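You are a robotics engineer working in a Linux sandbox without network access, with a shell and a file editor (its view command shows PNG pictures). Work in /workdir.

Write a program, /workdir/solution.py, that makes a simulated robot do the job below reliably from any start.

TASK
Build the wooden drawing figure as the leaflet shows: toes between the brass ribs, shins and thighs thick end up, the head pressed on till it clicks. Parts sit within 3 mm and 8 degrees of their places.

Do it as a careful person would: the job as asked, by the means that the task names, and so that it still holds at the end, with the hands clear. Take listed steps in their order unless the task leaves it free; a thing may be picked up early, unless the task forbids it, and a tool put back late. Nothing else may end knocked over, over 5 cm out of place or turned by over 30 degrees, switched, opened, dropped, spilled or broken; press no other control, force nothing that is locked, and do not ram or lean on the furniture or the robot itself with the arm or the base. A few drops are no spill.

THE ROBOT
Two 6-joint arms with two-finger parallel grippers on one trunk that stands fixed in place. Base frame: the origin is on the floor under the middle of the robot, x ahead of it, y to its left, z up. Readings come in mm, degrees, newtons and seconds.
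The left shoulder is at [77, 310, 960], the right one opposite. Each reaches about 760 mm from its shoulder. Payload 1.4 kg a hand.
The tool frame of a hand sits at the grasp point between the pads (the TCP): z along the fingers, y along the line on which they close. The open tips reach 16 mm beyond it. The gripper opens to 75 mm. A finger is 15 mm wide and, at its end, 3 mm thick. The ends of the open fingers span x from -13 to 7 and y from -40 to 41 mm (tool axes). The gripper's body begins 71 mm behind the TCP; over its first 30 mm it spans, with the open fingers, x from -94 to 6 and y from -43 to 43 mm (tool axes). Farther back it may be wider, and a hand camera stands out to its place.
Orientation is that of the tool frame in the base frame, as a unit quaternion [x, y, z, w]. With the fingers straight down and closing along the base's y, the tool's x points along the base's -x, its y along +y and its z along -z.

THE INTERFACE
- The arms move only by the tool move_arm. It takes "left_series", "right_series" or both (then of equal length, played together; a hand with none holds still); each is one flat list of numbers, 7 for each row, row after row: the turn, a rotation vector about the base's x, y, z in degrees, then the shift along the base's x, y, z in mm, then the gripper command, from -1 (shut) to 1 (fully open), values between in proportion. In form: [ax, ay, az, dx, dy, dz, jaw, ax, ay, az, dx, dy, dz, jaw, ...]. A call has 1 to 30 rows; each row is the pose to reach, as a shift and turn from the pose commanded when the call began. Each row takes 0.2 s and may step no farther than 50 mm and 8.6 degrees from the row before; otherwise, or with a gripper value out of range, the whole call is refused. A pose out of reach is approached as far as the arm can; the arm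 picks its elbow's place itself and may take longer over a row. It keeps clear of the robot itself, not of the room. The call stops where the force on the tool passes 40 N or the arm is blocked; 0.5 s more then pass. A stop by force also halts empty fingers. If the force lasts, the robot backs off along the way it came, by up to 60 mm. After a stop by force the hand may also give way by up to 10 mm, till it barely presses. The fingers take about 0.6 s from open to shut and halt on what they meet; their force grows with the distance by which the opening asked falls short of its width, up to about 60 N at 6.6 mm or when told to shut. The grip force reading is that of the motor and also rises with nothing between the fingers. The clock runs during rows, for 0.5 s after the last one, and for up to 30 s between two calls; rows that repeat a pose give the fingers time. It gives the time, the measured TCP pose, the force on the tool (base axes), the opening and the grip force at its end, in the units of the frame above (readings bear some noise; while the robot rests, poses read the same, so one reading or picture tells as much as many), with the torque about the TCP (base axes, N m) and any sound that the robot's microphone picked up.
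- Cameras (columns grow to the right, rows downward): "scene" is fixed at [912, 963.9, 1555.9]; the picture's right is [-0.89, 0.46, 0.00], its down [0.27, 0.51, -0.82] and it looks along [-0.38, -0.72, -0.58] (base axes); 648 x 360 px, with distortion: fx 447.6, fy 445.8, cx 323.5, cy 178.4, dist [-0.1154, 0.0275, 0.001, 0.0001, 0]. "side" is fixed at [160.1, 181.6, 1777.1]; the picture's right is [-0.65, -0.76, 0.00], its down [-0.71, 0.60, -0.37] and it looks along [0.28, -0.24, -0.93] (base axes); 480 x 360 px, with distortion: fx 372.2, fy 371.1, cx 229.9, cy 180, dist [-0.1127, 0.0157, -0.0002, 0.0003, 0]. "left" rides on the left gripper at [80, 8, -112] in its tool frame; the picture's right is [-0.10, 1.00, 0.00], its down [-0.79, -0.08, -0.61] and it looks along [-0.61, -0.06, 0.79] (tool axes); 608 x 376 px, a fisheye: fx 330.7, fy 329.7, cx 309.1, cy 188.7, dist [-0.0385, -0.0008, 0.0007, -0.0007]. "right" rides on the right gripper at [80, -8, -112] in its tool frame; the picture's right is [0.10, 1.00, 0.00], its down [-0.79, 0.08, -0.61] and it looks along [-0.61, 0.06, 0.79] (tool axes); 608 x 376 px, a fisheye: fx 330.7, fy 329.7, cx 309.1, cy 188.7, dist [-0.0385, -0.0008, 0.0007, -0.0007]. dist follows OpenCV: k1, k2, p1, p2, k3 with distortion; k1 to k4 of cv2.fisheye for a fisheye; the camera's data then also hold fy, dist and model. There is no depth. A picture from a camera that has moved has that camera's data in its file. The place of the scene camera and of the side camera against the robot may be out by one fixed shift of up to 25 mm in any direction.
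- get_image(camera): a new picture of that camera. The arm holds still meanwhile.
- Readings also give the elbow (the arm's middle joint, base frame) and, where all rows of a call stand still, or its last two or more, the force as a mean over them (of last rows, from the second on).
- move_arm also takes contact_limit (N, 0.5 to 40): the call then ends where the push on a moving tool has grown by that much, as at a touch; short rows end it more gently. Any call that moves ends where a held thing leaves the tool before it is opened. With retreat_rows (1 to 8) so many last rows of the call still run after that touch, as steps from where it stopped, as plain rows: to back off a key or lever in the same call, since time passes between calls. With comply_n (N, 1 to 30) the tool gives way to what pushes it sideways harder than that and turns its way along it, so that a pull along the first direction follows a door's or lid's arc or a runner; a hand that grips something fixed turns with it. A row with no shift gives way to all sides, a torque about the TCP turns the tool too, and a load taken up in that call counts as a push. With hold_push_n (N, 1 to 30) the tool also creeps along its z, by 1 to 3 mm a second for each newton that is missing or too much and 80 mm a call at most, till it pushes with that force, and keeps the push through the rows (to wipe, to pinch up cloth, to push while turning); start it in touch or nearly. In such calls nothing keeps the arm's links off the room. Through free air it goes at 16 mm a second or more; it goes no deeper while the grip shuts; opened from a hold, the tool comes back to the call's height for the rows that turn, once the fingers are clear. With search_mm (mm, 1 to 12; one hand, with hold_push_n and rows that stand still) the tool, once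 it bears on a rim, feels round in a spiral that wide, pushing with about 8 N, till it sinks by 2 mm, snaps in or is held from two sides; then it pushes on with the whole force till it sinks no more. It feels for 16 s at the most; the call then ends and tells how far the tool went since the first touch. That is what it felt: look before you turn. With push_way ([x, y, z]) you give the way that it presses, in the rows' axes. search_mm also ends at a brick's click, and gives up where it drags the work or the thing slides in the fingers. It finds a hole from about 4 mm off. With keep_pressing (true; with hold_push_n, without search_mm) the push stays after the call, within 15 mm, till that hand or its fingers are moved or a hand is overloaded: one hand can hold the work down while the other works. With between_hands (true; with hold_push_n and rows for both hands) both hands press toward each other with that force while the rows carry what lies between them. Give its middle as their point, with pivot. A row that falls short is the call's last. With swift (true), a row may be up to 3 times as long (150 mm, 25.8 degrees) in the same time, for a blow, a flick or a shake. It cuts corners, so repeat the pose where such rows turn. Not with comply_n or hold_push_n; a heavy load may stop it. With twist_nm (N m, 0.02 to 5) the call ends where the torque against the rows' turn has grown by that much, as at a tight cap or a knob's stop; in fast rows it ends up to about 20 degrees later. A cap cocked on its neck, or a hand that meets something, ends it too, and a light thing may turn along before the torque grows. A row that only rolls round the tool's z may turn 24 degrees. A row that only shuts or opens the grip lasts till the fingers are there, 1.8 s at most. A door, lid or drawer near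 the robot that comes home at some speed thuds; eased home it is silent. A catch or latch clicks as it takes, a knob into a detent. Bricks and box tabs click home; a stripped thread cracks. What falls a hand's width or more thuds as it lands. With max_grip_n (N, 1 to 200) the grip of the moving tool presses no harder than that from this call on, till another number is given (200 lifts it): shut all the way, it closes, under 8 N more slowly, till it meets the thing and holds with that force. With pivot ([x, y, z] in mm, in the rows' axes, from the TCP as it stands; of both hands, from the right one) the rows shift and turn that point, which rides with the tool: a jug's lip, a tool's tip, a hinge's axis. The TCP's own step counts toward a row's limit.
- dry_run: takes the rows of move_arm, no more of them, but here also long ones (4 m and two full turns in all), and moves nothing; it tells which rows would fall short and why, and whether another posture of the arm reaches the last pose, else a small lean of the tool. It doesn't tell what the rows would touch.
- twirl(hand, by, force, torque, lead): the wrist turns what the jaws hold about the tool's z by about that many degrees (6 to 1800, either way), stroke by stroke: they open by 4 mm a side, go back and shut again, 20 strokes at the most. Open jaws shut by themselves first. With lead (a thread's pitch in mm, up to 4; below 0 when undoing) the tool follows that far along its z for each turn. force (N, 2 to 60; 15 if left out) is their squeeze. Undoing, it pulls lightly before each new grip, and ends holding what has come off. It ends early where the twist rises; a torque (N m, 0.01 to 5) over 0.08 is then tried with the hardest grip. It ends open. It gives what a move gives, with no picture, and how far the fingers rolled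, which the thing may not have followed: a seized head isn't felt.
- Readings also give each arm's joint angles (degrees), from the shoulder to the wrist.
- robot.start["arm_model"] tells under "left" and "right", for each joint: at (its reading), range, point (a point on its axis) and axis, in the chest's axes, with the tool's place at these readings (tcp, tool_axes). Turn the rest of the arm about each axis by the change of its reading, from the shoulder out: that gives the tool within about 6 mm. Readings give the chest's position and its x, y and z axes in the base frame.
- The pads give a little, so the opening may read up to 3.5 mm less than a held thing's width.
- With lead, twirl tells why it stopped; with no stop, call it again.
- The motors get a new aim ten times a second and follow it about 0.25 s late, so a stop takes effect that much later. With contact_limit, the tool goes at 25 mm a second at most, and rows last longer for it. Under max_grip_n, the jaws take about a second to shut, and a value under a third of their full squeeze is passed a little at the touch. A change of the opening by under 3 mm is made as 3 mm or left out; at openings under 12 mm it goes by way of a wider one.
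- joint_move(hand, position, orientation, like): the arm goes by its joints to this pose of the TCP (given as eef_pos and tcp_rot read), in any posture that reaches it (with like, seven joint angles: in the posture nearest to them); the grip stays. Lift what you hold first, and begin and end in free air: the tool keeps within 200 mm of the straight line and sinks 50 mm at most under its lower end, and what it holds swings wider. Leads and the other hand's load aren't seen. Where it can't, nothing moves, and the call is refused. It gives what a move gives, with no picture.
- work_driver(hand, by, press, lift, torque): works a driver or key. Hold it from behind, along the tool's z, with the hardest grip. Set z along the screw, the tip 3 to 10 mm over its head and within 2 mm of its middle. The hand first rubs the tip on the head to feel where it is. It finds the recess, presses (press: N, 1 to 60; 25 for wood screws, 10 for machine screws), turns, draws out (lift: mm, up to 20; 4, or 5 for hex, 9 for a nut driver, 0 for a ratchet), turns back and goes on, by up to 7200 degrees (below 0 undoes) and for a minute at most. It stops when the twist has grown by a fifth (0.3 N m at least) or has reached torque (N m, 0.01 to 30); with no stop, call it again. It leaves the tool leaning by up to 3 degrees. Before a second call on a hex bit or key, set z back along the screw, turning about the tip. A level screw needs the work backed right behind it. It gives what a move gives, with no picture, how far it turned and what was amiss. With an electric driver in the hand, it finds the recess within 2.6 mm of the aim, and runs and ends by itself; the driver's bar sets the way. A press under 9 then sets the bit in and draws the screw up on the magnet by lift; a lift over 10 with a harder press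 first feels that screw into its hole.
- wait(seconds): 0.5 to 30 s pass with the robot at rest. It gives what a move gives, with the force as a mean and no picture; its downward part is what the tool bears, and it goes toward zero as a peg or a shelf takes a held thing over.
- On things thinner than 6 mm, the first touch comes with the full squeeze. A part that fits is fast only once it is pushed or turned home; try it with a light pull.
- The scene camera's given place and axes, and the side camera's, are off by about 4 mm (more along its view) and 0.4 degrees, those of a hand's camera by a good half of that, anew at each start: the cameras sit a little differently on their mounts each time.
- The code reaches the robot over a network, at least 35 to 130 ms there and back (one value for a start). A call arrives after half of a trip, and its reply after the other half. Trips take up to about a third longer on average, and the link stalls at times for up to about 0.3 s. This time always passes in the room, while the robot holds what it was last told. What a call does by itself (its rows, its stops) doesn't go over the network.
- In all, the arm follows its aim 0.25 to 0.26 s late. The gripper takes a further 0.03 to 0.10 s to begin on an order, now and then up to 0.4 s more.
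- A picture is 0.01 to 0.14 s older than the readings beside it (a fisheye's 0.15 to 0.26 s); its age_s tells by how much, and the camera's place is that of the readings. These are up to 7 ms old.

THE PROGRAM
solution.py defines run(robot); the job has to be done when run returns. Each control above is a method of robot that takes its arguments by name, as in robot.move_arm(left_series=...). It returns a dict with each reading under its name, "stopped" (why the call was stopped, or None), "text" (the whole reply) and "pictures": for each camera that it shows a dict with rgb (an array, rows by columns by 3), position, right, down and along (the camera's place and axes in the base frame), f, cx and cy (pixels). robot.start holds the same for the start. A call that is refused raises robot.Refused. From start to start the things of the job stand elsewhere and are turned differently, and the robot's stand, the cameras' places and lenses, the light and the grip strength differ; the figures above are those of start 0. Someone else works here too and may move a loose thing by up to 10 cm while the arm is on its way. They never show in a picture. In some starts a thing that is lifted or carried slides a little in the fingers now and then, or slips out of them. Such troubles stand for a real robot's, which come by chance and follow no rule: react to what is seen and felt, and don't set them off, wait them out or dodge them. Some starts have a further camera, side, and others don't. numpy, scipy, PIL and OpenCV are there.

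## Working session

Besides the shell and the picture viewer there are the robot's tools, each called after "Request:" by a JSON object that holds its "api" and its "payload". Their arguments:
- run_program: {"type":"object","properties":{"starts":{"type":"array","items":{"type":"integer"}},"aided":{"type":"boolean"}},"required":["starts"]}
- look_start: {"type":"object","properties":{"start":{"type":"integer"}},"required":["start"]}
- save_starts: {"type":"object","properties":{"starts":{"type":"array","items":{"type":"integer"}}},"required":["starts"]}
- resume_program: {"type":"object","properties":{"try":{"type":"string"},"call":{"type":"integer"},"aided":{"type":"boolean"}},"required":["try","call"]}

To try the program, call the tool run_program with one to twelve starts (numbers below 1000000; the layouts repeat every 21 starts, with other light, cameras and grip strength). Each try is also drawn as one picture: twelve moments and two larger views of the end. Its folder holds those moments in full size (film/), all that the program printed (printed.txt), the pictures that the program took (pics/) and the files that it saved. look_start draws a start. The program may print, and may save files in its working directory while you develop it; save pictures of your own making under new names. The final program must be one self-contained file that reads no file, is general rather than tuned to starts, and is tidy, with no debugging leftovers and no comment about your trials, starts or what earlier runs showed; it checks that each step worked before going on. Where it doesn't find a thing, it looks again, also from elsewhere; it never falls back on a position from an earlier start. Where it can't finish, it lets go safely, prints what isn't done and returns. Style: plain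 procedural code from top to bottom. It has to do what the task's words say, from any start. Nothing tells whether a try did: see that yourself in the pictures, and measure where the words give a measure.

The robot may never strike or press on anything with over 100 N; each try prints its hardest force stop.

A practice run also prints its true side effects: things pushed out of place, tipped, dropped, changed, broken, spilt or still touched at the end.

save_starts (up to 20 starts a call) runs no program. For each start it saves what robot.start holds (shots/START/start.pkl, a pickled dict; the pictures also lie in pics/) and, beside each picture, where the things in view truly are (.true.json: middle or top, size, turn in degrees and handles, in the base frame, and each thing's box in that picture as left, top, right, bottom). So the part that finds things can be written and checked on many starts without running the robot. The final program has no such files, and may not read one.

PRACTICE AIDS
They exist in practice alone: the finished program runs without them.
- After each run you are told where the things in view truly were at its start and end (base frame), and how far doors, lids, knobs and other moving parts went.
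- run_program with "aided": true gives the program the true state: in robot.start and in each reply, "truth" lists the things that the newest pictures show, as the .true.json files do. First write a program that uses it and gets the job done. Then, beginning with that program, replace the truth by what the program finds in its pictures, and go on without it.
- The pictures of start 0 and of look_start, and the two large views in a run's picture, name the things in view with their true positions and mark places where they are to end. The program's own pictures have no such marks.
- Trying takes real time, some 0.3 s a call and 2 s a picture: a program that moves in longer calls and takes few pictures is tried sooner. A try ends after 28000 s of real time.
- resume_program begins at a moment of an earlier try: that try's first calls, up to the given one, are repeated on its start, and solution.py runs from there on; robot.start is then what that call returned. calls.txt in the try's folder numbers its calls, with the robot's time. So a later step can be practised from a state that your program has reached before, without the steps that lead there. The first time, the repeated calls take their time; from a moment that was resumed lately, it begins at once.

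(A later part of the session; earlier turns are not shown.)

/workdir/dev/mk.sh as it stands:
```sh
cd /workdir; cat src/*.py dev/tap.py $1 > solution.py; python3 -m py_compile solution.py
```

```bash
cd /workdir; cat src/h_look.py src/g_plan.py
```

```text
# ---------------------------------------------------------------- moving and looking closely

class Mishap(Exception):
    """A step has failed."""


class Lost(Mishap):
    """Something isn't where it was thought to be."""


def require(condition, trouble, kind=Mishap):
    if not condition:
        raise kind(trouble)


def glide(arm, *poses, pace=5, **options):
    """Moves the hand in straight lines. Gives the way from the last pose to where the hand has got."""
    path = [hand_pose(arm)]
    for T in poses:
        start, shares = path[-1], np.linspace(0, 1, int(1.1 * norm(T[:3, 3] - path[-1][:3, 3]) / pace) + 2)[1:, None]
        path += list(turned_about(start[:3, 3], shares * turn_of(T @ inv(start)), shares * (T - start)[:3, 3]) @ start)
    q = joints_for(arm, np.array(path[1:]))
    require((freedom(arm, q) > -10).all(), f"the {arm.name} arm can't reach")
    follow(arm, q, pace, **options)
    return (hand_pose(arm) - poses[-1])[:3, 3]


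def close_in(arm, T, within, way=UP):
    """Brings the hand to a pose from above, or from another way, and again from a little way off till it ends that near, sideways."""
    for _ in range(5):
        glide(arm, pose(14 * way) @ T, pose(8 * way) @ T)
        glide(arm, pose(4 * way) @ T, pace=3)
        if norm(np.cross(glide(arm, T, pace=3), way)) < within:
            break


def note_way_out(arm, hand, distance, way=UP):
    arm.way_out = way, hand[:3, 3] + distance * way


def withdraw(arm):
    """Takes the hand straight out of the tight place that it may be in."""
    if arm.way_out:
        (way, clear), hand, arm.way_out = arm.way_out, hand_pose(arm), None
        if (distance := (clear - hand[:3, 3]) @ way) > 3:
            glide(arm, pose(distance * way) @ hand, pace=8)


def go(world, arm, *goals):
    """Takes the arm to the first of these postures that it finds a free way to."""
    withdraw(arm)
    if arm.astray and travel_room(world, arm, joints_now(arm)[None])[0] > 10:
        regain_aim(arm)
    way = next((way for goal in goals if (way := route(world, arm, goal)) is not None), None)
    require(way is not None, f"the {arm.name} arm finds no free way")
    require(follow(arm, way), f"the {arm.name} arm was stopped")


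def park(world, arm):
    if np.abs(joints_now(arm) - for_side(arm, HOME)).max() > 5:
        go(world, arm, for_side(arm, HOME))


def set_jaws(arm, opening, **options):
    arm.opening = min(opening, 75.0)
    send(arm, np.tile(arm.aim, (7, 1)), **options)


def stances():
    """Hand poses whose camera has the origin in view, beyond the fingertips."""
    heading, pitch, roll, far = lattice(np.arange(0, 360, 15), np.arange(-15, 75, 12), (-25, 0, 25), (175, 215, 270, 350)).T
    return spin("z", heading) @ spin("y", 180 - pitch) @ spin("z", roll) @ pose((-80, 0, 112) - np.outer(far, (-0.375, 0, 0.927)))


STANCES = stances()


def insight(world, arm, eyes, item, spots):
    """For each eye: how much it would tell of the place of some spots on an item, as a 3 x 3 matrix."""
    blockers = [(other.form, other.T, other.margin) for other in standing(world, item) + holding_hand(other_arm(world, arm))]
    share = in_sight(np.tile(spots, (len(eyes), 1)), np.repeat(eyes, len(spots), 0), blockers).reshape(len(eyes), -1).mean(1)
    way = eyes - spots.mean(0)
    return (np.eye(3) - unit(way)[:, :, None] * unit(way)[:, None]) * (share ** 2 * (200 / norm(way)) ** 2)[:, None, None]


def holding_hand(arm):
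    return as_things(hand_solids(hand_pose(arm), arm.width) + [(CAMERA, hand_pose(arm) @ arm.mount)], 1) if arm.held else []


def look(world, arm, item, views, also=np.zeros((0, 3))):
    """Takes the picture that adds most to what the views show of an item, and of some further spots."""
    spots = np.vstack([carry(item.T, item.form.cloud[::len(item.form.cloud) // 30 + 1]), also])
    q = joints_for(arm, pose(spots.mean(0)) @ STANCES)
    q = world.dice.permutation(q[freedom(arm, q) > 5])[:250]
    q = q[travel_room(world, arm, q) > 12]
    require(len(q), f"the {arm.name} camera can't get a view of the {item.kind}")
    eyes = np.vstack([(tool(arm, q) @ arm.mount)[:, :3, 3], *[view.T[:3, 3] for view in views]])
    matrices, ways = insight(world, arm, eyes, item, spots), eyes - spots.mean(0)
    gains = np.log(np.linalg.det(matrices[:len(q)] + matrices[len(q):].sum(0) + 0.03 * np.eye(3))) - 0.001 * norm(q - joints_now(arm))
    gains -= 2 * (angle(ways[:len(q), None], ways[len(q):]) < 25).any(1)
    go(world, arm, *q[np.argsort(-gains)[:6]])
    view = photograph(arm)
    view.other_hand = holding_hand(other_arm(world, arm))
    return view


def nearest_arm(world, item):
    return min(world.arms, key=lambda arm: norm(middle(item) - arm.base[:3, 3]))


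def look_twice(world, arm, item, views=(), also=np.zeros((0, 3))):
    first = look(world, arm, item, list(views), also)
    return [*views, first, look(world, arm, item, [*views, first], also)]


def examine(world, item):
    """Settles a loose part's pose from two close views."""
    arm = nearest_arm(world, item)
    park(world, other_arm(world, arm))
    views = look_twice(world, arm, item)
    poses = item.T[None] if item.kind == "arm" else np.vstack([resting(world, item.kind, middle(item), np.arange(-3, 4, 3)), [[item.T] * 9]])
    item.T = search(item.kind, poses, without(views, world.mats + standing(world, item)), 1.5, 6, keep=8)
    item.views = fit([[item]], views, standing(world), doubt=(3, 3, 3, 10, 10, 10), drift=0.7)
    if agreement([item], item.views, standing(world)) < 0.35:
        world.loose, world.refuted, item.views = without_item(world.loose, item), world.refuted + [item], None
        raise Lost(f"the {item.kind} isn't where it was")
    if item.kind in ("ball", "waist") and item.T[2, 2] < 0:
        item.T = item.T @ turned_about(item.form.middle, OVER)
    if angle(item.T[:3, 2], UP) < (15 if item.kind in ROUND else 2.5):
        item.T = levelled(item.T, middle(item))
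    if -4 < (gap := lowest(item) - surface(world, middle(item))) < 3:
        item.T = raised(item.T, -gap)


def fit_figure(world, seat, views, drift):
    """Finds the figure in the views. Gives what the seat is on, and the views as corrected."""
    base, others = base_of(world, seat), standing(world) + in_hands(world)
    rest = [item for item in [world.stand] + world.built if item is not base and item.seat is not seat]
    world.stand.T = levelled(world.stand.T, carry(world.stand.T, 170 * UP))
    for item in world.built:
        item.T = nearest_fit(item, seat_pose(world, item.seat)) if item.kind not in BASES else item.T
    shift_to_fit([base] + rest, views, others, 10)
    views = fit([[base] + rest], views, others, doubt=(2, 2, 2, 0.5, 0.5, 3), drift=drift)
    require(agreement([base] + rest, views, others) > 0.3, "the stand isn't where it was", Lost)
    return base, views


def fit_hold(world, item, seat, views):
    """Finds the held part and what it goes on in the holder's view and the other hand's. Gives how well the part is seen."""
    own, fingers, others = views[0], views[1].other_hand[:2], standing(world) + [item]
    item.T, fixed, drift = own.hand @ item.in_hand, np.full(6, 0.01), np.r_[0.01, np.full(len(views) - 1, 0.7)]
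    views = [own] + fit([fingers], [aligned(view, fingers + [item], others, 8) for view in views[1:]], others, doubt=fixed, drift=1)
    base, views = fit_figure(world, seat, views, drift)
    x, z, swing = lattice(np.arange(-8, 9, 2), np.arange(-8, 9, 2), np.arange(-48, 49, 8)).T
    slid = own.hand @ turned_about(item.grip.at, np.outer(swing, (0, 1, 0)), np.c_[x, 0 * x, z]) @ item.in_hand
    masked, kept = without(views, standing(world)), item.T
    poses = np.array([search(item.kind, poses, masked, 0.8, 2.5) for poses in (kept[None], slid)])
    scores = evidence(item.kind, poses, masked, 0.8)
    item.T = poses[int(scores[1] > scores[0] + 0.15 * abs(scores[0]) + 5)]
    doubt = [(1.5, 0.7, 1.5, 3, 5, 3), (1, 1, 1, 0.3, 0.3, 1) if base is world.stand else (1, 1, 1, 2, 2, 2)]
    views = fit([[item], [base]], views, others, doubt, 2 * drift, (1.5, 1.2, 1, 0.8, 0.8), own.hand[:3, :3])
    item.in_hand = inv(views[0].hand) @ item.T
    return agreement([item], views, others)


# ---------------------------------------------------------------- keeping clear of things

FOREARM = shape([box((-95, -25), (-38, 38), (-35, 275)), box((-40, 38), (-42, 42), (-40, 40))], step=10)
WRIST = shape([box((-75, 35), (-38, 38), (-32, 106))], step=10)
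TRUNK = SimpleNamespace(form=shape([box((-60, 152), (-400, 400), (600, 915))], step=25), T=np.eye(4))
MAT_EDGE = shape([box((-127, 127), (-112, 112), (-20, 9))], step=6)


def body(arm, q, opening):
    """The arm's solids at these joint angles, the fingers first."""
    frames = links(arm, q)
    return hand_solids(frames[6], opening) + [(CAMERA, frames[6] @ arm.mount), (WRIST, frames[3]), (FOREARM, frames[2])]


def other_arm(world, arm):
    return world.arms[arm is world.arms[0]]


def arm_things(arm):
    return as_things(body(arm, joints_now(arm), arm.width) + ([(arm.held.form, hand_pose(arm) @ arm.held.in_hand)] if arm.held else []))


def standing(world, but=None):
    return without_item(world.leaflets + world.fixed + [world.stand] + world.built + world.loose, but)


def gaps(solids, obstacles, far=20.0):
    """For each posture in a stack: the least distance between the solids and the obstacles, up to far."""
    least = np.full(len(solids[0][1]), far)
    middles, radii = np.array([middle(other) for other in obstacles]), np.array([other.form.radius for other in obstacles])
    for form, T in solids:
        near = distance_to(form, carry(inv(T), middles)) - radii < least[:, None]
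        for k in np.flatnonzero(near.any(0)):
            rows = np.flatnonzero(near[:, k])
            relative = inv(obstacles[k].T) @ T[rows]
            for a, b, M in ((form, obstacles[k].form, relative), (obstacles[k].form, form, inv(relative))):
                points = carry(M, a.cloud)
                close = np.nonzero(np.maximum(b.bounds[0] - points, points - b.bounds[1]).max(-1) < least[rows, None])
                np.minimum.at(least, rows[close[0]], distance_to(b, points[close]))
    return least


def bottoms(solids):
    return np.min([(T[..., 2, :3] @ form.corners.T).min(-1) + T[..., 2, 3] for form, T in solids], 0)


def ground_gaps(world, solids):
    return np.minimum(bottoms(solids) - world.table, gaps(solids, as_things([(MAT_EDGE, mat.T) for mat in world.mats])))


def room(world, arm, q, opening, obstacles):
    """The arm's clearance in each posture. Its fingertips may go nearer to the table than the rest."""
    solids = body(arm, q, opening)
    return np.min([gaps(solids, obstacles + [TRUNK]), ground_gaps(world, solids[:2]) + 2.5, ground_gaps(world, solids[2:]) - 1.5], 0)


def travel_room(world, arm, q):
    other = arm_things(other_arm(world, arm))
    least = np.minimum(room(world, arm, q, arm.width, standing(world)), gaps(body(arm, q, arm.width), other, 45.0) - 25)
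    if arm.held:
        load = [(arm.held.form, tool(arm, q) @ arm.held.in_hand)]
        least = np.min([least, gaps(load, standing(world) + other + [TRUNK]), ground_gaps(world, load)], 0)
    return least


def route(world, arm, goal):
    """The shortest way through a few joint postures that keeps clear of everything, or None."""
    ends = np.array([joints_now(arm), goal])
    hands, end_room = tool(arm, ends), travel_room(world, arm, ends)
    backed = [raised(hands, up) @ pose((0, 0, -back)) for up, back in ((30, 0), (70, 0), (130, 0), (0, 40), (30, 70), (80, 60), (0, 110))]
    spread = np.vstack([joints_for(arm, np.vstack(backed)), for_side(arm, SURVEY), [for_side(arm, HOME)],
                        np.repeat(ends, 25, 0) + world.dice.normal((0, -15, 0, 0, 0, 0), (15, 12, 15, 20, 15, 25), (50, 6))])
    nodes = np.vstack([ends, spread[freedom(arm, spread) > 2]])
    costs, checked = norm((nodes[:, None] - nodes) * (8, 7, 6, 4, 3, 2)) + 30, set()
    for attempt in range(150):
        lengths, before = sparse.csgraph.dijkstra(costs, indices=1, return_predecessors=True)
        if not np.isfinite(lengths[0]):
            break
        way = [0]
        while way[-1] != 1:
            way.append(before[way[-1]])
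        leg = next((leg for leg in zip(way, way[1:]) if leg not in checked), None)
        if leg is None:
            return nodes[way[1:]]
        steps = in_steps(arm, nodes[list(leg)], 10)
        from_ends = norm(tool(arm, steps)[:, None, :3, 3] - hands[:, :3, 3])
        checked.add(leg)
        if (travel_room(world, arm, steps) < np.minimum((end_room - 2 + 0.1 * from_ends).min(1), 15)).any():
            costs[leg], costs[leg[::-1]] = np.inf, np.inf
            if attempt == 0:
                costs[2 + np.flatnonzero(travel_room(world, arm, nodes[2:]) < 8)] = np.inf
    return None


# ---------------------------------------------------------------- choosing grips

def grips_at(place, headings, width, cost=0.0, lean=(0, 0, 0)):
    """Hand poses in a part's frame that close on a place: from all round the line of closing, deep in the jaws or at their tips."""
    return [SimpleNamespace(T=pose(place, lean) @ spin("z", heading) @ spin("y", 180 - pitch) @ pose(np.negative(at)), at=at, width=width, cost=cost + shallow)
            for heading in headings for pitch in np.arange(-180, 180, 6) for at, shallow in (((-1.5, 0, 5), 0), ((0, 0, 10), 0.3), ((1.2, 0, 12.5), 1))]


def end_to_end(length):
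    return grips_at((0, 0, length / 2), [0], length, 4, (90, 0, 0))


GRIPS = {"foot": grips_at((0, -4, 7.5), (90, 270), 18) + grips_at((0, -18, 6), (90, 270), 17, 5) + grips_at((0, -13.6, 5), (0, 180), 45, 8),
         "shin": grips_at((0, 0, 30.6), [0], 17.4) + end_to_end(41),
         "ball": grips_at((0, 0, 6.4), [0], 18) + grips_at((0, 0, 6.4), [0], 18, 3, (25, 0, 0)) + end_to_end(12.8),
         "thigh": grips_at((0, 0, 39), [0], 26.4) + end_to_end(54),
         "pelvis": grips_at((0, 0, 12), [0], 29.4) + grips_at((0, 0, 55), (0, 90), 4.8, 0.5),
         "waist": grips_at((0, 0, 8), [0], 26) + grips_at((0, 0, 8), [0], 26, 3, (25, 0, 0)) + end_to_end(16),
         "chest": grips_at((0, 0, 31), [0], 32.4) + grips_at((0, 0, 56.5), (30, 60, 90, 120, 150), 12.2, 3) + end_to_end(58),
         "arm": grips_at((15.5, 0, 0), (0, 180), 16.8) + grips_at((0, 0, 7.3), (-25, 0, 25, 155, 180, 205), 21.6, 1)
         + grips_at((23.1, 0, -35), np.arange(0, 360, 30), 12.9, 2, (0, -11.8, 0)),
         "head": grips_at((0, 0, 20), [0], 26.8) + end_to_end(36)}
ALL_ROUND = spin("z", np.arange(0, 360, 15))
SAME = {"foot": spin("z", [0]), "arm": spin("z", [0]), "pelvis": spin("z", [0, 180]), "chest": spin("z", [0, 180]),
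        "shin": ALL_ROUND, "thigh": ALL_ROUND, "head": ALL_ROUND,
        **{kind: np.vstack([ALL_ROUND, turned_about(FORMS[kind].middle, OVER) @ ALL_ROUND]) for kind in ("ball", "waist")}}


def nearest_fit(item, T):
    """Of the poses that are as good as T for a part, the one that it has to turn least for."""
    turns = turn_of(T @ SAME[item.kind] @ inv(item.T))
    k = norm(turns).argmin()
    return turned_about(T[:3, 3], -turns[k] * UP * (item.kind in ROUND)) @ T @ SAME[item.kind][k]


@cache
def usable_grips(kind):
    """The grips in which the hand doesn't hit the part; passes is how far up the bore's line a rod gets before it meets the hand."""
    usable, rods = [], np.arange(-20, 161, 4)
    for grip in GRIPS[kind]:
        solids = hand_solids(grip.T, grip.width + np.array([SLACK, 0]))
        if (gaps(solids, [thing(kind, np.eye(4))], 3.0) > (2.5, -0.8)).all():
            met = np.min([distance_to(form, carry(inv(T[1]), rods[:-1, None] * UP)) for form, T in solids], 0) < 4
            usable.append(SimpleNamespace(**vars(grip), passes=rods[np.r_[met, True].argmax()]))
    return usable


def way_off(kind, grip, hand):
    """The direction in which the open hand gets clear of a part: upward if it can, else backward."""
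    solids = hand_solids(raised(hand, np.arange(0, RISE + 1, 4)), grip.width + SLACK)
    return UP if gaps(solids, [thing(kind, hand @ inv(grip.T))], 3.0).min() > 2.4 else -hand[:3, 2]


def free_spots(world, item):
    """Roomy, bare places, well inside what is known to be table, where a part could be set down."""
    known = np.vstack([carry(mat.T, mat.form.corners)[:, :2] for mat in world.mats] + [place[None, :2] for place in world.vacated])
    fence, grid = ConvexHull(known).equations, table_grid(2)[::6, ::6][cv2.dilate(world.marks, disc(17))[::6, ::6] < 0.25 + 0.2 * world.setbacks]
    grid = grid[(grid @ fence[:, :2].T + fence[:, 2]).max(1) < -5]
    levels = surface(world, grid[:, None] + lattice((-1, 0, 1), (-1, 0, 1)) * (12 + min(item.form.radius, 35)))
    grid = np.c_[grid, levels[:, 4]][np.ptp(levels, axis=1) == 0]
    space = np.min([distance_to(other.form, carry(inv(other.T), grid + 8 * UP)) for other in standing(world, item)], 0)
    grid, scores, spots = grid[space > 40], (np.minimum(space, 110) - 0.1 * np.abs(grid[:, 1]) - 0.1 * grid[:, 0])[space > 40], []
    while len(spots) < 8 and len(grid):
        spots.append(grid[scores.argmax()])
        grid, scores = grid[norm(grid - spots[-1]) > 80], scores[norm(grid - spots[-1]) > 80]
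    return spots


def rest_poses(world, item, on_its_side):
    """Poses in which a part could be set down: upright, as it lay before, and on its side if that is asked for or it can't stand."""
    spots, turns = pose(np.reshape(free_spots(world, item), (-1, 1, 3))), lying(item.kind)
    upright = turns[turns[:, 2, 2] > 0.99][:20 // min(len(SAME[item.kind]), 2)]
    others = turns[np.abs(turns[:, 2, 2]) < 0.2][::2] if on_its_side or not len(upright) else turns[:0]
    lay = thing(item.kind, item.T if item.lay is None else item.lay)
    if lay.T[2, 2] < 0.99 and lowest(lay) < world.table + 14:
        others = np.vstack([others, spin("z", np.arange(0, 360, 36)) @ pose(-np.r_[middle(lay)[:2], lowest(lay)]) @ lay.T])
    return [*(spots @ upright).reshape(-1, 4, 4), *(spots[:3] @ others).reshape(-1, 4, 4)]


def least_room(world):
    return 2.4 - 0.5 * min(world.setbacks, 3)


def may_hold(world, arm, item, hands, openings):
    """The arm's clearance with the hand in each of these poses; none out of reach."""
    q, space = joints_for(arm, hands), np.zeros(len(hands))
    usable = freedom(arm, q) > 2
    space[usable] = room(world, arm, q[usable], np.broadcast_to(openings, len(q))[usable], standing(world, item))
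    return space * (space > least_room(world))


def try_hold(world, arm, item, grip, hand, top, threading):
    """Checks the hand's ways to and from a hold. Gives its cost and how far above the hold the hand has to stop."""
    heights, way = np.linspace(top, 0, int(top / 4) + 2), way_off(item.kind, grip, hand)
    space = np.minimum.accumulate(may_hold(world, arm, item, raised(hand, heights), grip.width + SLACK * (way is UP)))
    if way is not UP:
        space = np.minimum(space, may_hold(world, arm, item, pose(np.linspace(0, RISE, 11)[:, None] * way) @ hand, grip.width + SLACK).min())
    may_stop = (space > 0) & ((heights == 0) | (threading and way is UP) & (heights <= top - HOVER - 30))
    costs = np.where(may_stop, 6 / np.clip(space, 0.5, 6) - 1 + 0.03 * heights + (way is not UP), np.inf)
    return costs.min(), heights[costs.argmin()]


def first_guess(world, arm, item, place, in_part, top, most_askew):
    """For each of these hand poses on a part at a place: the cost of the arm's posture; infinite out of reach or where the table is in the way."""
    upward, costs = place[2] @ in_part, np.full(in_part.shape[:2], np.inf)
    sane = (upward[..., 2] < 0.3) & (np.abs(upward[..., 1]) < most_askew)
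    hands, floor = place @ in_part[sane], min(surface(world, place[:3, 3]), lowest(thing(item.kind, place))) + least_room(world)
    solids = hand_solids(hands, 30) + [(CAMERA, hands @ arm.mount)]
    clear = (bottoms(solids[:2]) + 2.5 > floor) & (bottoms(solids[2:]) - 1.5 > world.table + least_room(world))
    sane[sane], hands = clear, hands[clear]
    free = np.min([freedom(arm, joints_for(arm, raised(hands, height))) for height in (top, max(top - RISE, 0))], 0)
    costs[sane] = np.where(free > 2, 8 / np.maximum(free, 2) + 2 * np.abs(hands[:, 2, 1]), np.inf)
    return costs


def cheapest_chain(costs, grip_cost, detours, goals):
    """The holds (arm, place, grip, turn) of the cheapest carries from place 0 to one of the goals, and their cost."""
    holds = costs.min(-1) + grip_cost / 2
    onward, legs = np.where(goals, 0, np.inf), []
    for _ in range(detours + 1):
        ahead = holds + onward[:, None]
        total = (holds + ahead.min(1)[:, None]).transpose(1, 0, 2).reshape(len(onward), -1)
        legs.insert(0, (total.argmin(1), ahead.argmin(1)))
        onward = np.r_[np.inf, np.inf, total.min(1)[2:]]
    here, chain = 0, []
    for choice, target in legs:
        a, g = divmod(choice[here], len(grip_cost))
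        chain += [(a, place, g, costs[a, place, g].argmin()) for place in (here, target[a, g])]
        here = target[a, g]
    return chain, total[0].min()


def plan_move(world, item, seat, detours, later=None):
    """The cheapest way to get a part to a seat, with so many stops on the table; with no seat, to any free spot. Gives its first carry, or None.
    later: the world in which the part is to go on from its first stop."""
    holder, later = next((arm for arm in world.arms if arm.held is item), None), later or world
    grips = ([SimpleNamespace(**vars(item.grip) | {"T": inv(item.in_hand)})] if holder else []) + usable_grips(item.kind)
    grip_cost, passes, widths = np.array([(grip.cost + world.setbacks * world.dice.random(), grip.passes, grip.width) for grip in grips]).T
    places = np.array([item.T, seat_pose(later, seat) if seat else item.T] + (rest_poses(later, item, detours > 1) if detours or not seat else []))
    tops, number = np.r_[item.rise, seat.lift + HOVER if seat else RISE, np.full(len(places) - 2, RISE)], np.arange(len(places))
    in_part = SAME[item.kind] @ np.array([grip.T for grip in grips])[:, None]
    costs = np.float32([[first_guess(world, arm, item, place, in_part, top, 0.7 if n < 2 else 0.5) for n, place, top in zip(number, places, tops)] for arm in world.arms])
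    early_stop = np.where(passes > 0, 0.02 * np.maximum(tops[1] - HOVER - passes, 0), np.inf)
    costs[:, 1] += early_stop[:, None]
    costs[:, 2:] += 2 * (places[2:, 2, 2] < 0.99)[:, None, None]
    stops, screened = np.full_like(costs, np.nan), np.zeros(costs.shape, bool)
    if holder:
        costs[:, 0], hold = np.inf, (int(holder is world.arms[1]), 0, 0, 0)
        costs[hold], stops[hold] = 0, 0
    for tried in range(600):
        chain, cost = cheapest_chain(np.where(np.isnan(stops), costs + 0.01 * tried, costs), grip_cost, detours, number == 1 if seat else number > 1)
        if not np.isfinite(cost):
            break
        hold = next((hold for hold in chain if np.isnan(stops[hold])), None)
        if hold is None:
            start, end = [places[place] @ in_part[g, t] for _, place, g, t in chain[:2]]
            return SimpleNamespace(arm=world.arms[chain[0][0]], item=item, seat=None if detours else seat, grip=grips[chain[0][2]], cost=cost,
                                   start=start, end=end, stop=stops[chain[1]])
        a, place, g, t = hold
        scene, arm = later if place else world, world.arms[a]
        extra, stops[hold] = try_hold(scene, arm, item, grips[g], places[place] @ in_part[g, t], tops[place], place == 1)
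        costs[hold] += max(extra - (early_stop[g] if place == 1 else 0), 0)
        if extra == np.inf:
            rivals = np.where(screened[a, place], np.inf, costs[a, place] + grip_cost[:, None])
            g, t = np.nonzero(rivals < np.sort(rivals, None)[100])
            highest_stop = max(tops[1] - HOVER - 30, 0) * (place == 1)
            blocked = may_hold(scene, arm, item, raised(places[place], highest_stop) @ in_part[g, t], widths[g] + SLACK) == 0
            screened[a, place, g, t], costs[a, place, g[blocked], t[blocked]] = True, np.inf
    return None


def foreseen(world, step):
    """The world with the figure built up to a step."""
    later = changed(world, built=list(world.built))
    while (seat := open_seats(later)[0]) is not step[0]:
        later.built.append(thing(seat.kind, seat_pose(later, seat)))
        later.built[-1].seat = seat
    return later


def changed(world, **changes):
    return SimpleNamespace(**vars(world) | changes)
```

```bash
cd /workdir; cat dev/tap.py; sh dev/mk.sh; echo built
```

```text
import pickle as _pickle, time as _time, traceback as _tb, os as _os
np.set_printoptions(precision=1, suppress=True, linewidth=200)
class _TooLong(Exception): pass
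class _Tap:
    def __init__(s, r):
        s.r = r; s.start = r.start; s.Refused = r.Refused; s.log = [('start', {}, s.slim(r.start))]
    def slim(s, r):
        return {**r, 'pictures': {c: {k: v for k, v in p.items() if k != 'rgb'} for c, p in r.get('pictures', {}).items()}}
    def __getattr__(s, name):
        def call(**k):
            if len(s.log) > 2600: raise _TooLong()
            try: r = getattr(s.r, name)(**k)
            except s.Refused as e:
                s.log.append((name, k, str(e))); raise
            s.log.append((name, k, s.slim(r)))
            if name != 'get_image':
                odd = [l for l in r['text'].split('\n') if any(w in l.lower() for w in ('sound', 'heard', 'click', 'thud', 'short by', 'stopped', 'left the'))]
                if r['stopped'] or odd: _say('   !!', r['stopped'], ' / '.join(odd)[:200])
            return r
        return call
_OUT = open('trace.txt', 'w'); _CPU = {}
def _say(*a): print('%4d' % len(TAP.log), *a, file=_OUT, flush=True)
def _crop(v, items, others, X, half, size=200):
    z = unit(X - v.T[:3, 3]); x = unit(np.cross(z, UP)); y = np.cross(z, x); g = np.linspace(-half, half, size)
    im = cv2.remap(np.ascontiguousarray(v.rgb[..., ::-1]), project(v, X + g[None, :, None] * x + g[:, None, None] * y).astype(np.float32), None, cv2.INTER_CUBIC)
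    for it in items:
        D = outline_of([it], v, others)[0] - v.T[:3, 3]; D = D / (D @ z)[:, None] * norm(X - v.T[:3, 3])
        for a, b in zip(D @ x, D @ y):
            if abs(a) < half and abs(b) < half: cv2.circle(im, (int(round((a / half + 1) / 2 * (size - 1) * 4)), int(round((b / half + 1) / 2 * (size - 1) * 4))), 2, (255, 0, 255), -1, cv2.LINE_AA, 2)
    return im
def _wrap(name, after=None, before=None):
    f = globals()[name]
    def g(*a, **k):
        if before: before(*a, **k)
        t = _time.process_time()
        try: r = f(*a, **k)
        finally: _CPU[name] = _CPU.get(name, 0) + _time.process_time() - t
        if after: after(r, *a, **k)
        return r
    globals()[name] = g
def _pitch(T): return np.degrees(np.arccos(np.clip(-T[2, 2], -1, 1))) * (1 if T[2, 0] < 0 else -1)
_agreement = agreement
def _conf(r, group, views, others):
    import sys
    fr = sys._getframe(2); who = fr.f_code.co_name; world = fr.f_locals['world']; item = group[0]
    _say(f'  {who} {item.kind} conf {r:.2f}', item.T[:3, 3], 'tilt %.1f hd %.1f' % (angle(item.T[:3, 2], UP), heading_of(item.T)), [round(100 * _agreement(group, [v], others)) for v in views], fr.f_locals['scores'].round() if 'scores' in fr.f_locals else '')
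    held = [a.held for a in world.arms if a.held]
    if who != 'fit_figure' or r < 0.35:
        its = group + ([b for b in [world.stand] + world.built if b.kind in ('stand', 'pelvis', 'chest') and b is not item] if who in ('fit_hold', 'check_seat') else [])
        X = middle(item) - (8 * UP if held else 0)
        cv2.imwrite('v%04d_%s_%s.jpg' % (len(TAP.log), who, item.kind), np.hstack([_crop(v, its, others, X, max(item.form.radius * 1.1, 14) + (14 if held else 4)) for v in views]), [1, 92])
def _slim(world):
    import copy
    memo = {id(a.robot): None for a in world.arms}
    for f in list(FORMS.values()) + list(FINGERS.values()) + [PALM, CAMERA]: memo[id(f)] = None
    for a in world.arms: memo[id(a.reply)] = None
    memo[id(world.marks)] = world.marks.astype(np.float16)
    for st in STEPS:
        for k, se in enumerate(st): memo[id(se)] = (next(n for n, x in enumerate(STEPS) if x is st), k)
    for it in world.loose + world.built + world.refuted + [a.held for a in world.arms if a.held]: memo[id(getattr(it, 'views', 0))] = None
    return copy.deepcopy(world, memo)
def _adv(world, seats, *a):
    _say('== advance', seats[0].kind, len(seats)); _pickle.dump(_slim(world), open('w%04d.pkl' % (len(TAP.log) - 1), 'wb'))
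_wrap('agreement', _conf)
_RAW = []
def _case(world, item, seat, views):
    _pickle.dump((_slim(world), [(n, k) for n, st in enumerate(STEPS) for k, se in enumerate(st) if se is seat][0], [{k: x for k, x in vars(v).items() if k in ('rgb', 'T', 'hand', 'width', 'f', 'centre', 'dist', 'free')} for v in views]), open('h%04d_%s.pkl' % (len(TAP.log), item.kind), 'wb'))
_wrap('fit_hold', before=_case)
_wrap('advance', before=_adv)
_wrap('take', before=lambda w, p: _say(f' take {p.item.kind} {p.arm.name} pitch {_pitch(p.start):.0f}>{_pitch(p.end):.0f} w {p.grip.width} stop {p.stop:.0f} cost {p.cost:.1f}', 'seat' if p.seat else 'REST', p.end[:3, 3]),
      after=lambda r, w, p: _say('  width %.1f' % p.arm.width))
_wrap('glide', lambda r, arm, *P, **k: _say('   glide to z %.1f miss' % P[-1][2, 3], r))
def _si(world, p): world._old = p.item.in_hand
_wrap('sight_in', before=_si, after=lambda r, w, p: _say('  in hand', carry(p.item.in_hand, p.item.form.middle) - carry(w._old, p.item.form.middle), turn_of(p.item.in_hand @ inv(w._old)), 'off', r[1] - p.seat.lift * UP, turn_of(p.item.T @ inv(r[0] @ p.item.in_hand))))
_wrap('check_seat', lambda r, w, it: _say('  SEAT', it.kind))
_wrap('recover', before=lambda w: _say('== recover'))
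_wrap('take_stock', lambda r, w, v: _say('  STOCK', len(v), w.stand.T[:3, 3], round(heading_of(w.stand.T)), [(i.kind, *middle(i)[:2].round().astype(int).tolist(), round(getattr(i, 'score', 0))) for i in w.loose]))
_wrap('set_down', before=lambda w, p: _say(' set_down', p.arm.name, p.end[:3, 3]))
_wrap('press_on', before=lambda w, p: _say(f' press {p.arm.name} pitch {_pitch(p.end):.0f}'))
_wrap('thread', before=lambda w, p: _say(f' thread {p.item.kind} {p.arm.name} pitch {_pitch(p.end):.0f} stop {p.stop:.0f}'))
_print = print
def print(*a, **k):
    _print(*a, **k)
    if not k: _say('** PRINT', *a)
for _n in ('route', 'look', 'fit', 'search', 'plan_move', 'first_look', 'photograph'): _wrap(_n)
_run = run
def run(robot):
    global TAP
    TAP = _Tap(robot); t = _time.time()
    try: _run(TAP)
    except Exception: _say(_tb.format_exc()); print(_tb.format_exc()[-300:])
    import resource; _say('mem', resource.getrusage(resource.RUSAGE_SELF).ru_maxrss // 1024)
    _pickle.dump(TAP.log, open('log.pkl', 'wb')); _say('real %.0f cpu %.0f' % (_time.time() - t, _time.process_time()), {k: round(v) for k, v in _CPU.items()})
def _load(robot, path):
    global WORLD
    WORLD = w = _pickle.load(open(path, 'rb'))
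    for it in w.mats + w.leaflets + w.fixed + [w.stand] + w.built + w.loose + [a.held for a in w.arms if a.held]: it.form = FORMS[it.kind]
    for it in w.built + w.loose: it.seat = it.seat and STEPS[it.seat[0]][it.seat[1]]
    w.marks = np.float32(w.marks)
    for it in w.refuted: it.form = FORMS[it.kind]
    for a in w.arms: a.robot = robot; a.reply = robot.start
    return w
built
```

Request:
{"api": "run_program", "payload": {"starts": [0,2,5,7]}}

```text
start 0: the program ran to its end; ended at 820 s after 406 calls; force stops 0; side effects: none; picture: runs/029_start0/film.png
truly, at the start (base frame, mm): figure stand middle [477.0, -92.0, 817.0], turned 173.0 degrees; wooden foot middle [366.0, 7.0, 738.0], turned -91.0 degrees; wooden foot middle [474.0, 65.0, 745.0], turned 129.0 degrees; wooden shin middle [419.0, 159.0, 759.0], turned -81.0 degrees; wooden shin middle [470.0, 288.0, 759.0], turned -81.0 degrees; small joint ball middle [588.0, -62.0, 736.0], turned 114.0 degrees; small joint ball middle [315.0, 256.0, 736.0], turned -68.0 degrees; wooden thigh middle [545.0, 168.0, 766.0], turned 40.0 degrees; wooden thigh middle [410.0, 218.0, 766.0], turned -81.0 degrees; small joint ball middle [608.0, 188.0, 739.0], turned 90.0 degrees; small joint ball middle [374.0, 282.0, 745.0], turned 104.0 degrees; wooden pelvis middle [341.0, -372.0, 781.0], turned -31.0 degrees; large waist ball middle [618.0, -309.0, 738.0], turned -3.0 degrees; wooden chest middle [325.0, -221.0, 759.0], turned -98.0 degrees; wooden arm middle [540.0, -383.0, 811.0], turned -90.0 degrees; wooden arm middle [540.0, -328.0, 811.0], turned 90.0 degrees
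truly, at the end (base frame, mm): figure stand middle [480.0, -34.0, 817.0], turned 172.0 degrees; wooden foot middle [465.0, -18.0, 756.0], turned 173.0 degrees; wooden foot middle [474.0, 65.0, 745.0], turned 129.0 degrees; wooden shin middle [419.0, 159.0, 759.0], turned -81.0 degrees; wooden shin middle [470.0, 288.0, 759.0], turned -81.0 degrees; small joint ball middle [588.0, -62.0, 736.0], turned 114.0 degrees; small joint ball middle [315.0, 256.0, 736.0], turned -68.0 degrees; wooden thigh middle [545.0, 168.0, 766.0], turned 40.0 degrees; wooden thigh middle [410.0, 218.0, 766.0], turned -81.0 degrees; small joint ball middle [608.0, 188.0, 739.0], turned 90.0 degrees; small joint ball middle [374.0, 282.0, 745.0], turned 104.0 degrees; wooden pelvis middle [341.0, -372.0, 781.0], turned -31.0 degrees; large waist ball middle [618.0, -309.0, 738.0], turned -3.0 degrees; wooden chest middle [325.0, -221.0, 759.0], turned -98.0 degrees; wooden arm middle [540.0, -383.0, 811.0], turned -90.0 degrees; wooden arm middle [540.0, -328.0, 811.0], turned 90.0 degrees
Setback: all the input array dimensions except for the concatenation axis must match exactly, but along dimension 1, the array at index 0 has size 18 and the array at index 1 has size 9
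Setback: all the input array dimensions except for the concatenation axis must match exactly, but along dimension 1, the array at index 0 has size 18 and the array at index 1 has size 9
Setback: all the input array dimensions except for the concatenation axis must match exactly, but along dimension 1, the array at index 0 has size 18 and the array at index 1 has size 9
Setback: all the input array dimensions except for the concatenation axis must match exactly, but along dimension 1, the array at index 0 has size 18 and the array at index 1 has size 9
Setback: all the input array dimensions except for the concatenation axis must match exactly, but along dimension 1, the array at index 0 has size 18 and the array at index 1 has size 9
Setback: all the input array dimensions except for the concatenation axis must match exactly, but along dimension 1, the array at index 0 has size 18 and the array at index 1 has size 9
Setback: all the input array dimensions except for the concatenation axis must match exactly, but along dimension 1, the array at index 0 has size 18 and the array at index 1 has size 9
Setback: all the input array dimensions except for the concatenation axis must match exactly, but along dimension 1, the array at index 0 has size 18 and the array at index 1 has size 9
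Setback: all the input array dimensions except for the concatenation axis must match exactly, but along dimension 1, the array at index 0 has size 18 and the array at index 1 has size 9
Not done: foot, shin, shin, ball, ball, thigh, thigh, ball, ball, pelvis, waist, chest, arm, arm, head not in place.

start 2: the program ran to its end; ended at 2268 s after 1048 calls; force stops 0; side effects: none; picture: runs/029_start2/film.png
truly, at the start (base frame, mm): figure stand middle [517.0, -97.0, 817.0], turned 175.0 degrees; wooden foot middle [404.0, -133.0, 738.0], turned 150.0 degrees; wooden foot middle [606.0, 197.0, 747.0], turned 51.0 degrees; wooden shin middle [460.0, 85.0, 759.0], turned -90.0 degrees; wooden shin middle [528.0, 193.0, 759.0], turned 28.0 degrees; small joint ball middle [524.0, 307.0, 736.0], turned 97.0 degrees; small joint ball middle [565.0, 135.0, 745.0], turned -166.0 degrees; wooden thigh middle [600.0, 85.0, 766.0], turned -90.0 degrees; wooden thigh middle [460.0, 145.0, 766.0], turned -90.0 degrees; small joint ball middle [627.0, 271.0, 736.0], turned 25.0 degrees; small joint ball middle [368.0, 169.0, 736.0], turned -141.0 degrees; wooden pelvis middle [442.0, -200.0, 781.0], turned -2.0 degrees; large waist ball middle [336.0, -350.0, 738.0], turned 144.0 degrees; wooden chest middle [462.0, -320.0, 768.0], turned 101.0 degrees; wooden arm middle [536.0, -454.0, 811.0], turned -98.0 degrees; wooden arm middle [543.0, -399.0, 811.0], turned 82.0 degrees
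truly, at the end (base frame, mm): figure stand middle [517.0, -97.0, 817.0], turned 175.0 degrees; wooden foot middle [499.0, -82.0, 758.0], turned 177.0 degrees; wooden foot middle [536.0, -85.0, 756.0], turned 176.0 degrees; wooden shin middle [499.0, -95.0, 786.0], turned -109.0 degrees; wooden shin middle [535.0, -98.0, 784.0], turned 70.0 degrees; small joint ball middle [499.0, -96.0, 879.0], turned 47.0 degrees; small joint ball middle [499.0, -96.0, 812.0], turned 173.0 degrees; wooden thigh middle [535.0, -98.0, 845.0], turned -122.0 degrees; wooden thigh middle [499.0, -95.0, 846.0], turned -106.0 degrees; small joint ball middle [534.0, -98.0, 878.0], turned 10.0 degrees; small joint ball middle [534.0, -98.0, 811.0], turned 159.0 degrees; wooden pelvis middle [442.0, -200.0, 781.0], turned -2.0 degrees; large waist ball middle [336.0, -350.0, 738.0], turned 144.0 degrees; wooden chest middle [462.0, -320.0, 768.0], turned 101.0 degrees; wooden arm middle [536.0, -454.0, 811.0], turned -98.0 degrees; wooden arm middle [543.0, -399.0, 811.0], turned 82.0 degrees
Setback: all the input array dimensions except for the concatenation axis must match exactly, but along dimension 1, the array at index 0 has size 18 and the array at index 1 has size 9
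Setback: all the input array dimensions except for the concatenation axis must match exactly, but along dimension 1, the array at index 0 has size 18 and the array at index 1 has size 9
Setback: all the input array dimensions except for the concatenation axis must match exactly, but along dimension 1, the array at index 0 has size 18 and the array at index 1 has size 9
Setback: all the input array dimensions except for the concatenation axis must match exactly, but along dimension 1, the array at index 0 has size 18 and the array at index 1 has size 9
Setback: all the input array dimensions except for the concatenation axis must match exactly, but along dimension 1, the array at index 0 has size 18 and the array at index 1 has size 9
Setback: all the input array dimensions except for the concatenation axis must match exactly, but along dimension 1, the array at index 0 has size 18 and the array at index 1 has size 9
Setback: all the input array dimensions except for the concatenation axis must match exactly, but along dimension 1, the array at index 0 has size 18 and the array at index 1 has size 9
Setback: all the input array dimensions except for the concatenation axis must match exactly, but along dimension 1, the array at index 0 has size 18 and the array at index 1 has size 9
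Setback: all the input array dimensions except for the concatenation axis must match exactly, but along dimension 1, the array at index 0 has size 18 and the array at index 1 has size 9
Not done: pelvis, waist, chest, arm, arm, head not in place.

start 5: the program ran to its end; ended at 3007 s after 1371 calls; force stops 0; side effects: fig arm is still touched; picture: runs/029_start5/film.png
truly, at the start (base frame, mm): figure stand middle [449.0, -69.0, 817.0], turned -87.0 degrees; wooden foot middle [350.0, 44.0, 738.0], turned -57.0 degrees; wooden foot middle [330.0, -33.0, 738.0], turned 12.0 degrees; wooden shin middle [419.0, 150.0, 759.0], turned -91.0 degrees; wooden shin middle [492.0, 268.0, 759.0], turned -91.0 degrees; small joint ball middle [335.0, -102.0, 736.0], turned -149.0 degrees; small joint ball middle [568.0, 216.0, 745.0], turned 140.0 degrees; wooden thigh middle [571.0, 141.0, 766.0], turned 92.0 degrees; wooden thigh middle [420.0, 210.0, 766.0], turned -91.0 degrees; small joint ball middle [474.0, 362.0, 736.0], turned -114.0 degrees; small joint ball middle [564.0, 68.0, 745.0], turned -27.0 degrees; wooden pelvis middle [607.0, -193.0, 781.0], turned -95.0 degrees; large waist ball middle [319.0, -318.0, 738.0], turned -152.0 degrees; wooden chest middle [404.0, -245.0, 768.0], turned -70.0 degrees; wooden arm middle [540.0, -383.0, 811.0], turned -90.0 degrees; wooden arm middle [540.0, -328.0, 811.0], turned 90.0 degrees
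truly, at the end (base frame, mm): figure stand middle [449.0, -69.0, 817.0], turned -87.0 degrees; wooden foot middle [436.0, -88.0, 756.0], turned -87.0 degrees; wooden foot middle [434.0, -51.0, 756.0], turned -87.0 degrees; wooden shin middle [450.0, -86.0, 784.0], turned -141.0 degrees; wooden shin middle [448.0, -51.0, 784.0], turned -94.0 degrees; small joint ball middle [450.0, -87.0, 878.0], turned -80.0 degrees; small joint ball middle [450.0, -86.0, 811.0], turned -124.0 degrees; wooden thigh middle [450.0, -86.0, 845.0], turned 55.0 degrees; wooden thigh middle [448.0, -50.0, 845.0], turned -177.0 degrees; small joint ball middle [447.0, -51.0, 878.0], turned -163.0 degrees; small joint ball middle [447.0, -51.0, 811.0], turned -41.0 degrees; wooden pelvis middle [449.0, -69.0, 935.0], turned -87.0 degrees; large waist ball middle [449.0, -70.0, 920.0], turned -49.0 degrees; wooden chest middle [449.0, -69.0, 958.0], turned -87.0 degrees; wooden arm middle [451.0, -117.0, 915.0], turned -87.0 degrees; wooden arm middle [174.0, -497.0, 953.0], turned -26.0 degrees
Setback: the right arm was stopped
Setback: the stand isn't where it was
Setback: no grip gets a arm to its place
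Setback: no grip gets a arm to its place
Setback: the stand isn't where it was
Setback: no grip gets a arm to its place
Setback: no grip gets a arm to its place
Setback: the stand isn't where it was
Setback: no grip gets a arm to its place
Setback: no grip gets a arm to its place
Not done: arm, head not in place.

start 7: the program ran to its end; ended at 3523 s after 1754 calls; force stops 0; side effects: fig head on the floor; picture: runs/029_start7/film.png
truly, at the start (base frame, mm): figure stand middle [548.0, -24.0, 817.0], turned -74.0 degrees; wooden foot middle [540.0, 420.0, 738.0], turned 108.0 degrees; wooden foot middle [619.0, 366.0, 738.0], turned 63.0 degrees; wooden shin middle [478.0, 171.0, 759.0], turned -90.0 degrees; wooden shin middle [548.0, 291.0, 759.0], turned -90.0 degrees; small joint ball middle [396.0, 297.0, 736.0], turned -39.0 degrees; small joint ball middle [412.0, 32.0, 736.0], turned -106.0 degrees; wooden thigh middle [599.0, 180.0, 766.0], turned 54.0 degrees; wooden thigh middle [466.0, 243.0, 766.0], turned -40.0 degrees; small joint ball middle [381.0, 219.0, 736.0], turned -12.0 degrees; small joint ball middle [548.0, 247.0, 745.0], turned 158.0 degrees; wooden pelvis middle [547.0, -306.0, 790.0], turned 40.0 degrees; large waist ball middle [391.0, -217.0, 738.0], turned 84.0 degrees; wooden chest middle [508.0, -208.0, 768.0], turned -16.0 degrees; wooden arm middle [608.0, -350.0, 811.0], turned -86.0 degrees; wooden arm middle [604.0, -295.0, 811.0], turned 94.0 degrees
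truly, at the end (base frame, mm): figure stand middle [549.0, -23.0, 817.0], turned -75.0 degrees; wooden foot middle [541.0, -44.0, 756.0], turned -74.0 degrees; wooden foot middle [530.0, -9.0, 756.0], turned -78.0 degrees; wooden shin middle [544.0, -5.0, 784.0], turned -142.0 degrees; wooden shin middle [553.0, -40.0, 784.0], turned -39.0 degrees; small joint ball middle [553.0, -41.0, 878.0], turned -47.0 degrees; small joint ball middle [544.0, -5.0, 878.0], turned -59.0 degrees; wooden thigh middle [553.0, -41.0, 845.0], turned -18.0 degrees; wooden thigh middle [544.0, -6.0, 845.0], turned -107.0 degrees; small joint ball middle [554.0, -40.0, 811.0], turned -47.0 degrees; small joint ball middle [544.0, -5.0, 811.0], turned 131.0 degrees; wooden pelvis middle [549.0, -23.0, 935.0], turned 106.0 degrees; large waist ball middle [547.0, -21.0, 920.0], turned 15.0 degrees; wooden chest middle [549.0, -22.0, 957.0], turned -75.0 degrees; wooden arm middle [696.0, 384.0, 745.0], turned 158.0 degrees; wooden arm middle [508.0, -205.0, 740.0], turned 179.0 degrees
Setback: the ball has moved
Setback: the right arm was stopped
Setback: the arm isn't where it was
Setback: the arm isn't where it was
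Setback: the arm isn't where it was
Setback: the arm isn't where it was
Setback: the arm isn't where it was
Setback: the arm isn't where it was
Setback: the arm isn't where it was
Setback: the arm isn't where it was
Not done: arm, arm, head not in place.
```

```bash
cd /workdir; cat dev/tr.sh; tail -n 3 runs/029_start*/trace.txt; grep -n "advance\|take \|PRINT\|!!\|recover\|STOCK" runs/029_start5/trace.txt | tail -n 70 | cut -c1-400
```

```text
# tr.sh run first last [g] : compact trace; g shows the glides
f=$(ls -d /workdir/runs/$1)/trace.txt
grep -v '^ *\(File\|try:\|~\|\^\)' $f | awk -v a=${2:-0} -v b=${3:-99999} '{n=$1+0; if ($1 ~ /^[0-9]+$/) k=n; if (k>=a && k<=b) print}' | sed -e 's/np.float64//; s/array//g; s/  */ /g; s/\[ /[/g; s/ *\]/]/g' | cut -c1-165 | awk -v g=$4 '/glide to z/{sub(/^ */,""); if(g)s=s" | "int($5)" "$7" "$8" "$9; next} {if(s)print "    "s; s=""; print} END{if(s)print s}'
==> runs/029_start0/trace.txt <==
 407 ** PRINT Not done: foot, shin, shin, ball, ball, thigh, thigh, ball, ball, pelvis, waist, chest, arm, arm, head not in place.
 407 mem 527
 407 real 418 cpu 94 {'photograph': 3, 'search': 43, 'fit': 2, 'take_stock': 68, 'first_look': 36, 'route': 6, 'look': 9, 'agreement': 0, 'plan_move': 1, 'glide': 0, 'take': 0, 'fit_hold': 1, 'sight_in': 2, 'thread': 3, 'check_seat': 2, 'advance': 11, 'recover': 46}

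==> runs/029_start2/trace.txt <==
1049 ** PRINT Not done: pelvis, waist, chest, arm, arm, head not in place.
1049 mem 547
1049 real 1100 cpu 136 {'photograph': 7, 'search': 36, 'fit': 6, 'take_stock': 51, 'first_look': 36, 'route': 24, 'look': 35, 'agreement': 0, 'plan_move': 12, 'glide': 1, 'take': 4, 'fit_hold': 8, 'sight_in': 24, 'thread': 27, 'check_seat': 9, 'advance': 69, 'set_down': 0, 'recover': 31}

==> runs/029_start5/trace.txt <==
1372 ** PRINT Not done: arm, head not in place.
1372 mem 532
1372 real 1773 cpu 161 {'photograph': 9, 'search': 31, 'fit': 9, 'take_stock': 41, 'first_look': 35, 'route': 47, 'look': 49, 'agreement': 1, 'plan_move': 13, 'glide': 2, 'take': 6, 'fit_hold': 13, 'sight_in': 43, 'thread': 48, 'check_seat': 17, 'advance': 97, 'recover': 28}

==> runs/029_start7/trace.txt <==
1755 ** PRINT Not done: arm, arm, head not in place.
1755 mem 536
1755 real 1679 cpu 195 {'photograph': 12, 'search': 60, 'fit': 8, 'take_stock': 85, 'first_look': 37, 'route': 37, 'look': 43, 'agreement': 1, 'plan_move': 13, 'glide': 2, 'take': 5, 'set_down': 1, 'advance': 87, 'fit_hold': 10, 'sight_in': 33, 'thread': 38, 'check_seat': 13, 'recover': 71}
125: 325 == advance ball 2
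127: 333  take ball left pitch 48>48 w 18 stop 0 cost 2.0 seat [441.6 -34.6 817. ]
128: 337   take ball conf 0.58 [563.   80.7 734.7] tilt 0.0 hd 0.4 [58] 
155: 385 == advance ball 1
157: 392  take ball left pitch 54>54 w 18 stop 0 cost 2.3 seat [440.5 -76.4 816.7]
158: 396   take ball conf 0.65 [563.1 230.1 735.1] tilt 0.0 hd 10.1 [65] 
174: 420    !! None right hand out of reach, approached as far as the arm can: row 15 (row 15: the arm would meet the robot's body; short by 3.0 mm and 1.0 degrees)
175: 420 ** PRINT Setback: the right arm was stopped
176: 420 == recover
178: 427 == advance ball 1
201: 469 == advance thigh 2
203: 476  take thigh left pitch 48>48 w 26.4 stop 0 cost 0.4 seat [443.5 -37.4 856. ]
204: 480   take thigh conf 0.73 [415.9 219.6 735.3] tilt 0.0 hd 0.7 [73] 
229: 523 == advance thigh 1
231: 530  take thigh left pitch 60>60 w 26.4 stop 0 cost 0.4 seat [449.6 -71.4 854.4]
232: 534   take thigh conf 0.67 [567.8 155.  734.8] tilt 0.0 hd -6.0 [67] 
258: 580 == advance ball 2
260: 587  take ball left pitch 30>30 w 18 stop 4 cost 2.9 seat [443.4 -36.7 886.5]
261: 591   take ball conf 0.56 [466.  374.4 726.5] tilt 0.0 hd -6.0 [56] 
288: 638 == advance ball 1
290: 644  take ball right pitch 30>30 w 18 stop 4 cost 2.7 seat [444.5 -78.6 886.6]
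291: 649   take ball conf 0.57 [335.9 -94.3 726.2] tilt 0.0 hd -10.1 [57] 
318: 695 == advance pelvis 1
323: 720  take pelvis right pitch 60>60 w 4.8 stop 0 cost 0.9 seat [442.8 -59.  937.9]
324: 724   take pelvis conf 0.62 [ 610.  -179.5  726.1] tilt 0.0 hd 85.9 [62] 
351: 769 == advance waist 1
352: 769  take waist right pitch 48>48 w 26 stop 8 cost 2.0 seat [440.8 -63.2 926.7]
353: 774   take waist conf 0.59 [ 324.2 -311.8  726.3] tilt 0.0 hd -8.4 [59] 
378: 819 == advance chest 1
379: 819  take chest left pitch 60>60 w 32.4 stop 0 cost 0.6 seat [448.  -53.  957.2]
380: 825   take chest conf 0.64 [ 408.6 -235.8  735.1] tilt 0.0 hd 111.0 [64] 
405: 868 == advance arm 2
407: 875  take arm right pitch 51>48 w 21.6 stop 0 cost 3.1 seat [ 451.5 -106.7  969. ]
408: 879   take arm conf 0.58 [ 546.9 -363.6  852.1] tilt 3.9 hd -88.2 [58] 
434: 928 == advance arm 1
436: 934  take arm right pitch 27>30 w 21.6 stop 0 cost 3.6 seat [443.8 -23.4 971.4]
437: 938   take arm conf 0.46 [ 544.3 -325.7  851.1] tilt 3.9 hd 89.6 [46] 
445: 945    !! None heard: thud
447: 956 ** PRINT Setback: the stand isn't where it was
448: 956 == recover
450:1030   STOCK 22 [449.9 -58.1 726.5] -51 [('head', 545, 19, 15)]
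451:1030 == advance arm 1
452:1030 ** PRINT Setback: no grip gets a arm to its place
453:1030 == recover
454:1032 == advance arm 1
455:1032 ** PRINT Setback: no grip gets a arm to its place
456:1032 == recover
457:1106   STOCK 23 [450.1 -57.8 726. ] -124 [('head', 546, 20, 18)]
458:1106 == advance arm 1
461:1117 ** PRINT Setback: the stand isn't where it was
462:1117 == recover
464:1197   STOCK 24 [450.  -58.4 726.4] -50 [('head', 546, 19, 20)]
465:1197 == advance arm 1
466:1197 ** PRINT Setback: no grip gets a arm to its place
467:1197 == recover
468:1199 == advance arm 1
469:1199 ** PRINT Setback: no grip gets a arm to its place
470:1199 == recover
471:1276   STOCK 24 [449.4 -58.7 727.3] -126 [('head', 545, 19, 19)]
472:1276 == advance arm 1
475:1287 ** PRINT Setback: the stand isn't where it was
476:1287 == recover
478:1370   STOCK 25 [449.3 -58.8 726.5] -39 [('head', 545, 21, 18)]
479:1370 == advance arm 1
480:1370 ** PRINT Setback: no grip gets a arm to its place
481:1370 == recover
482:1372 == advance arm 1
483:1372 ** PRINT Setback: no grip gets a arm to its place
484:1372 ** PRINT Not done: arm, head not in place.
486:1372 real 1773 cpu 161 {'photograph': 9, 'search': 31, 'fit': 9, 'take_stock': 41, 'first_look': 35, 'route': 47, 'look': 49, 'agreement': 1, 'plan_move': 13, 'glide': 2, 'take': 6, 'fit_hold': 13, 'sight_in': 43, 'thread': 48, 'check_seat': 17, 'advance': 97, 'recover': 28}
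```

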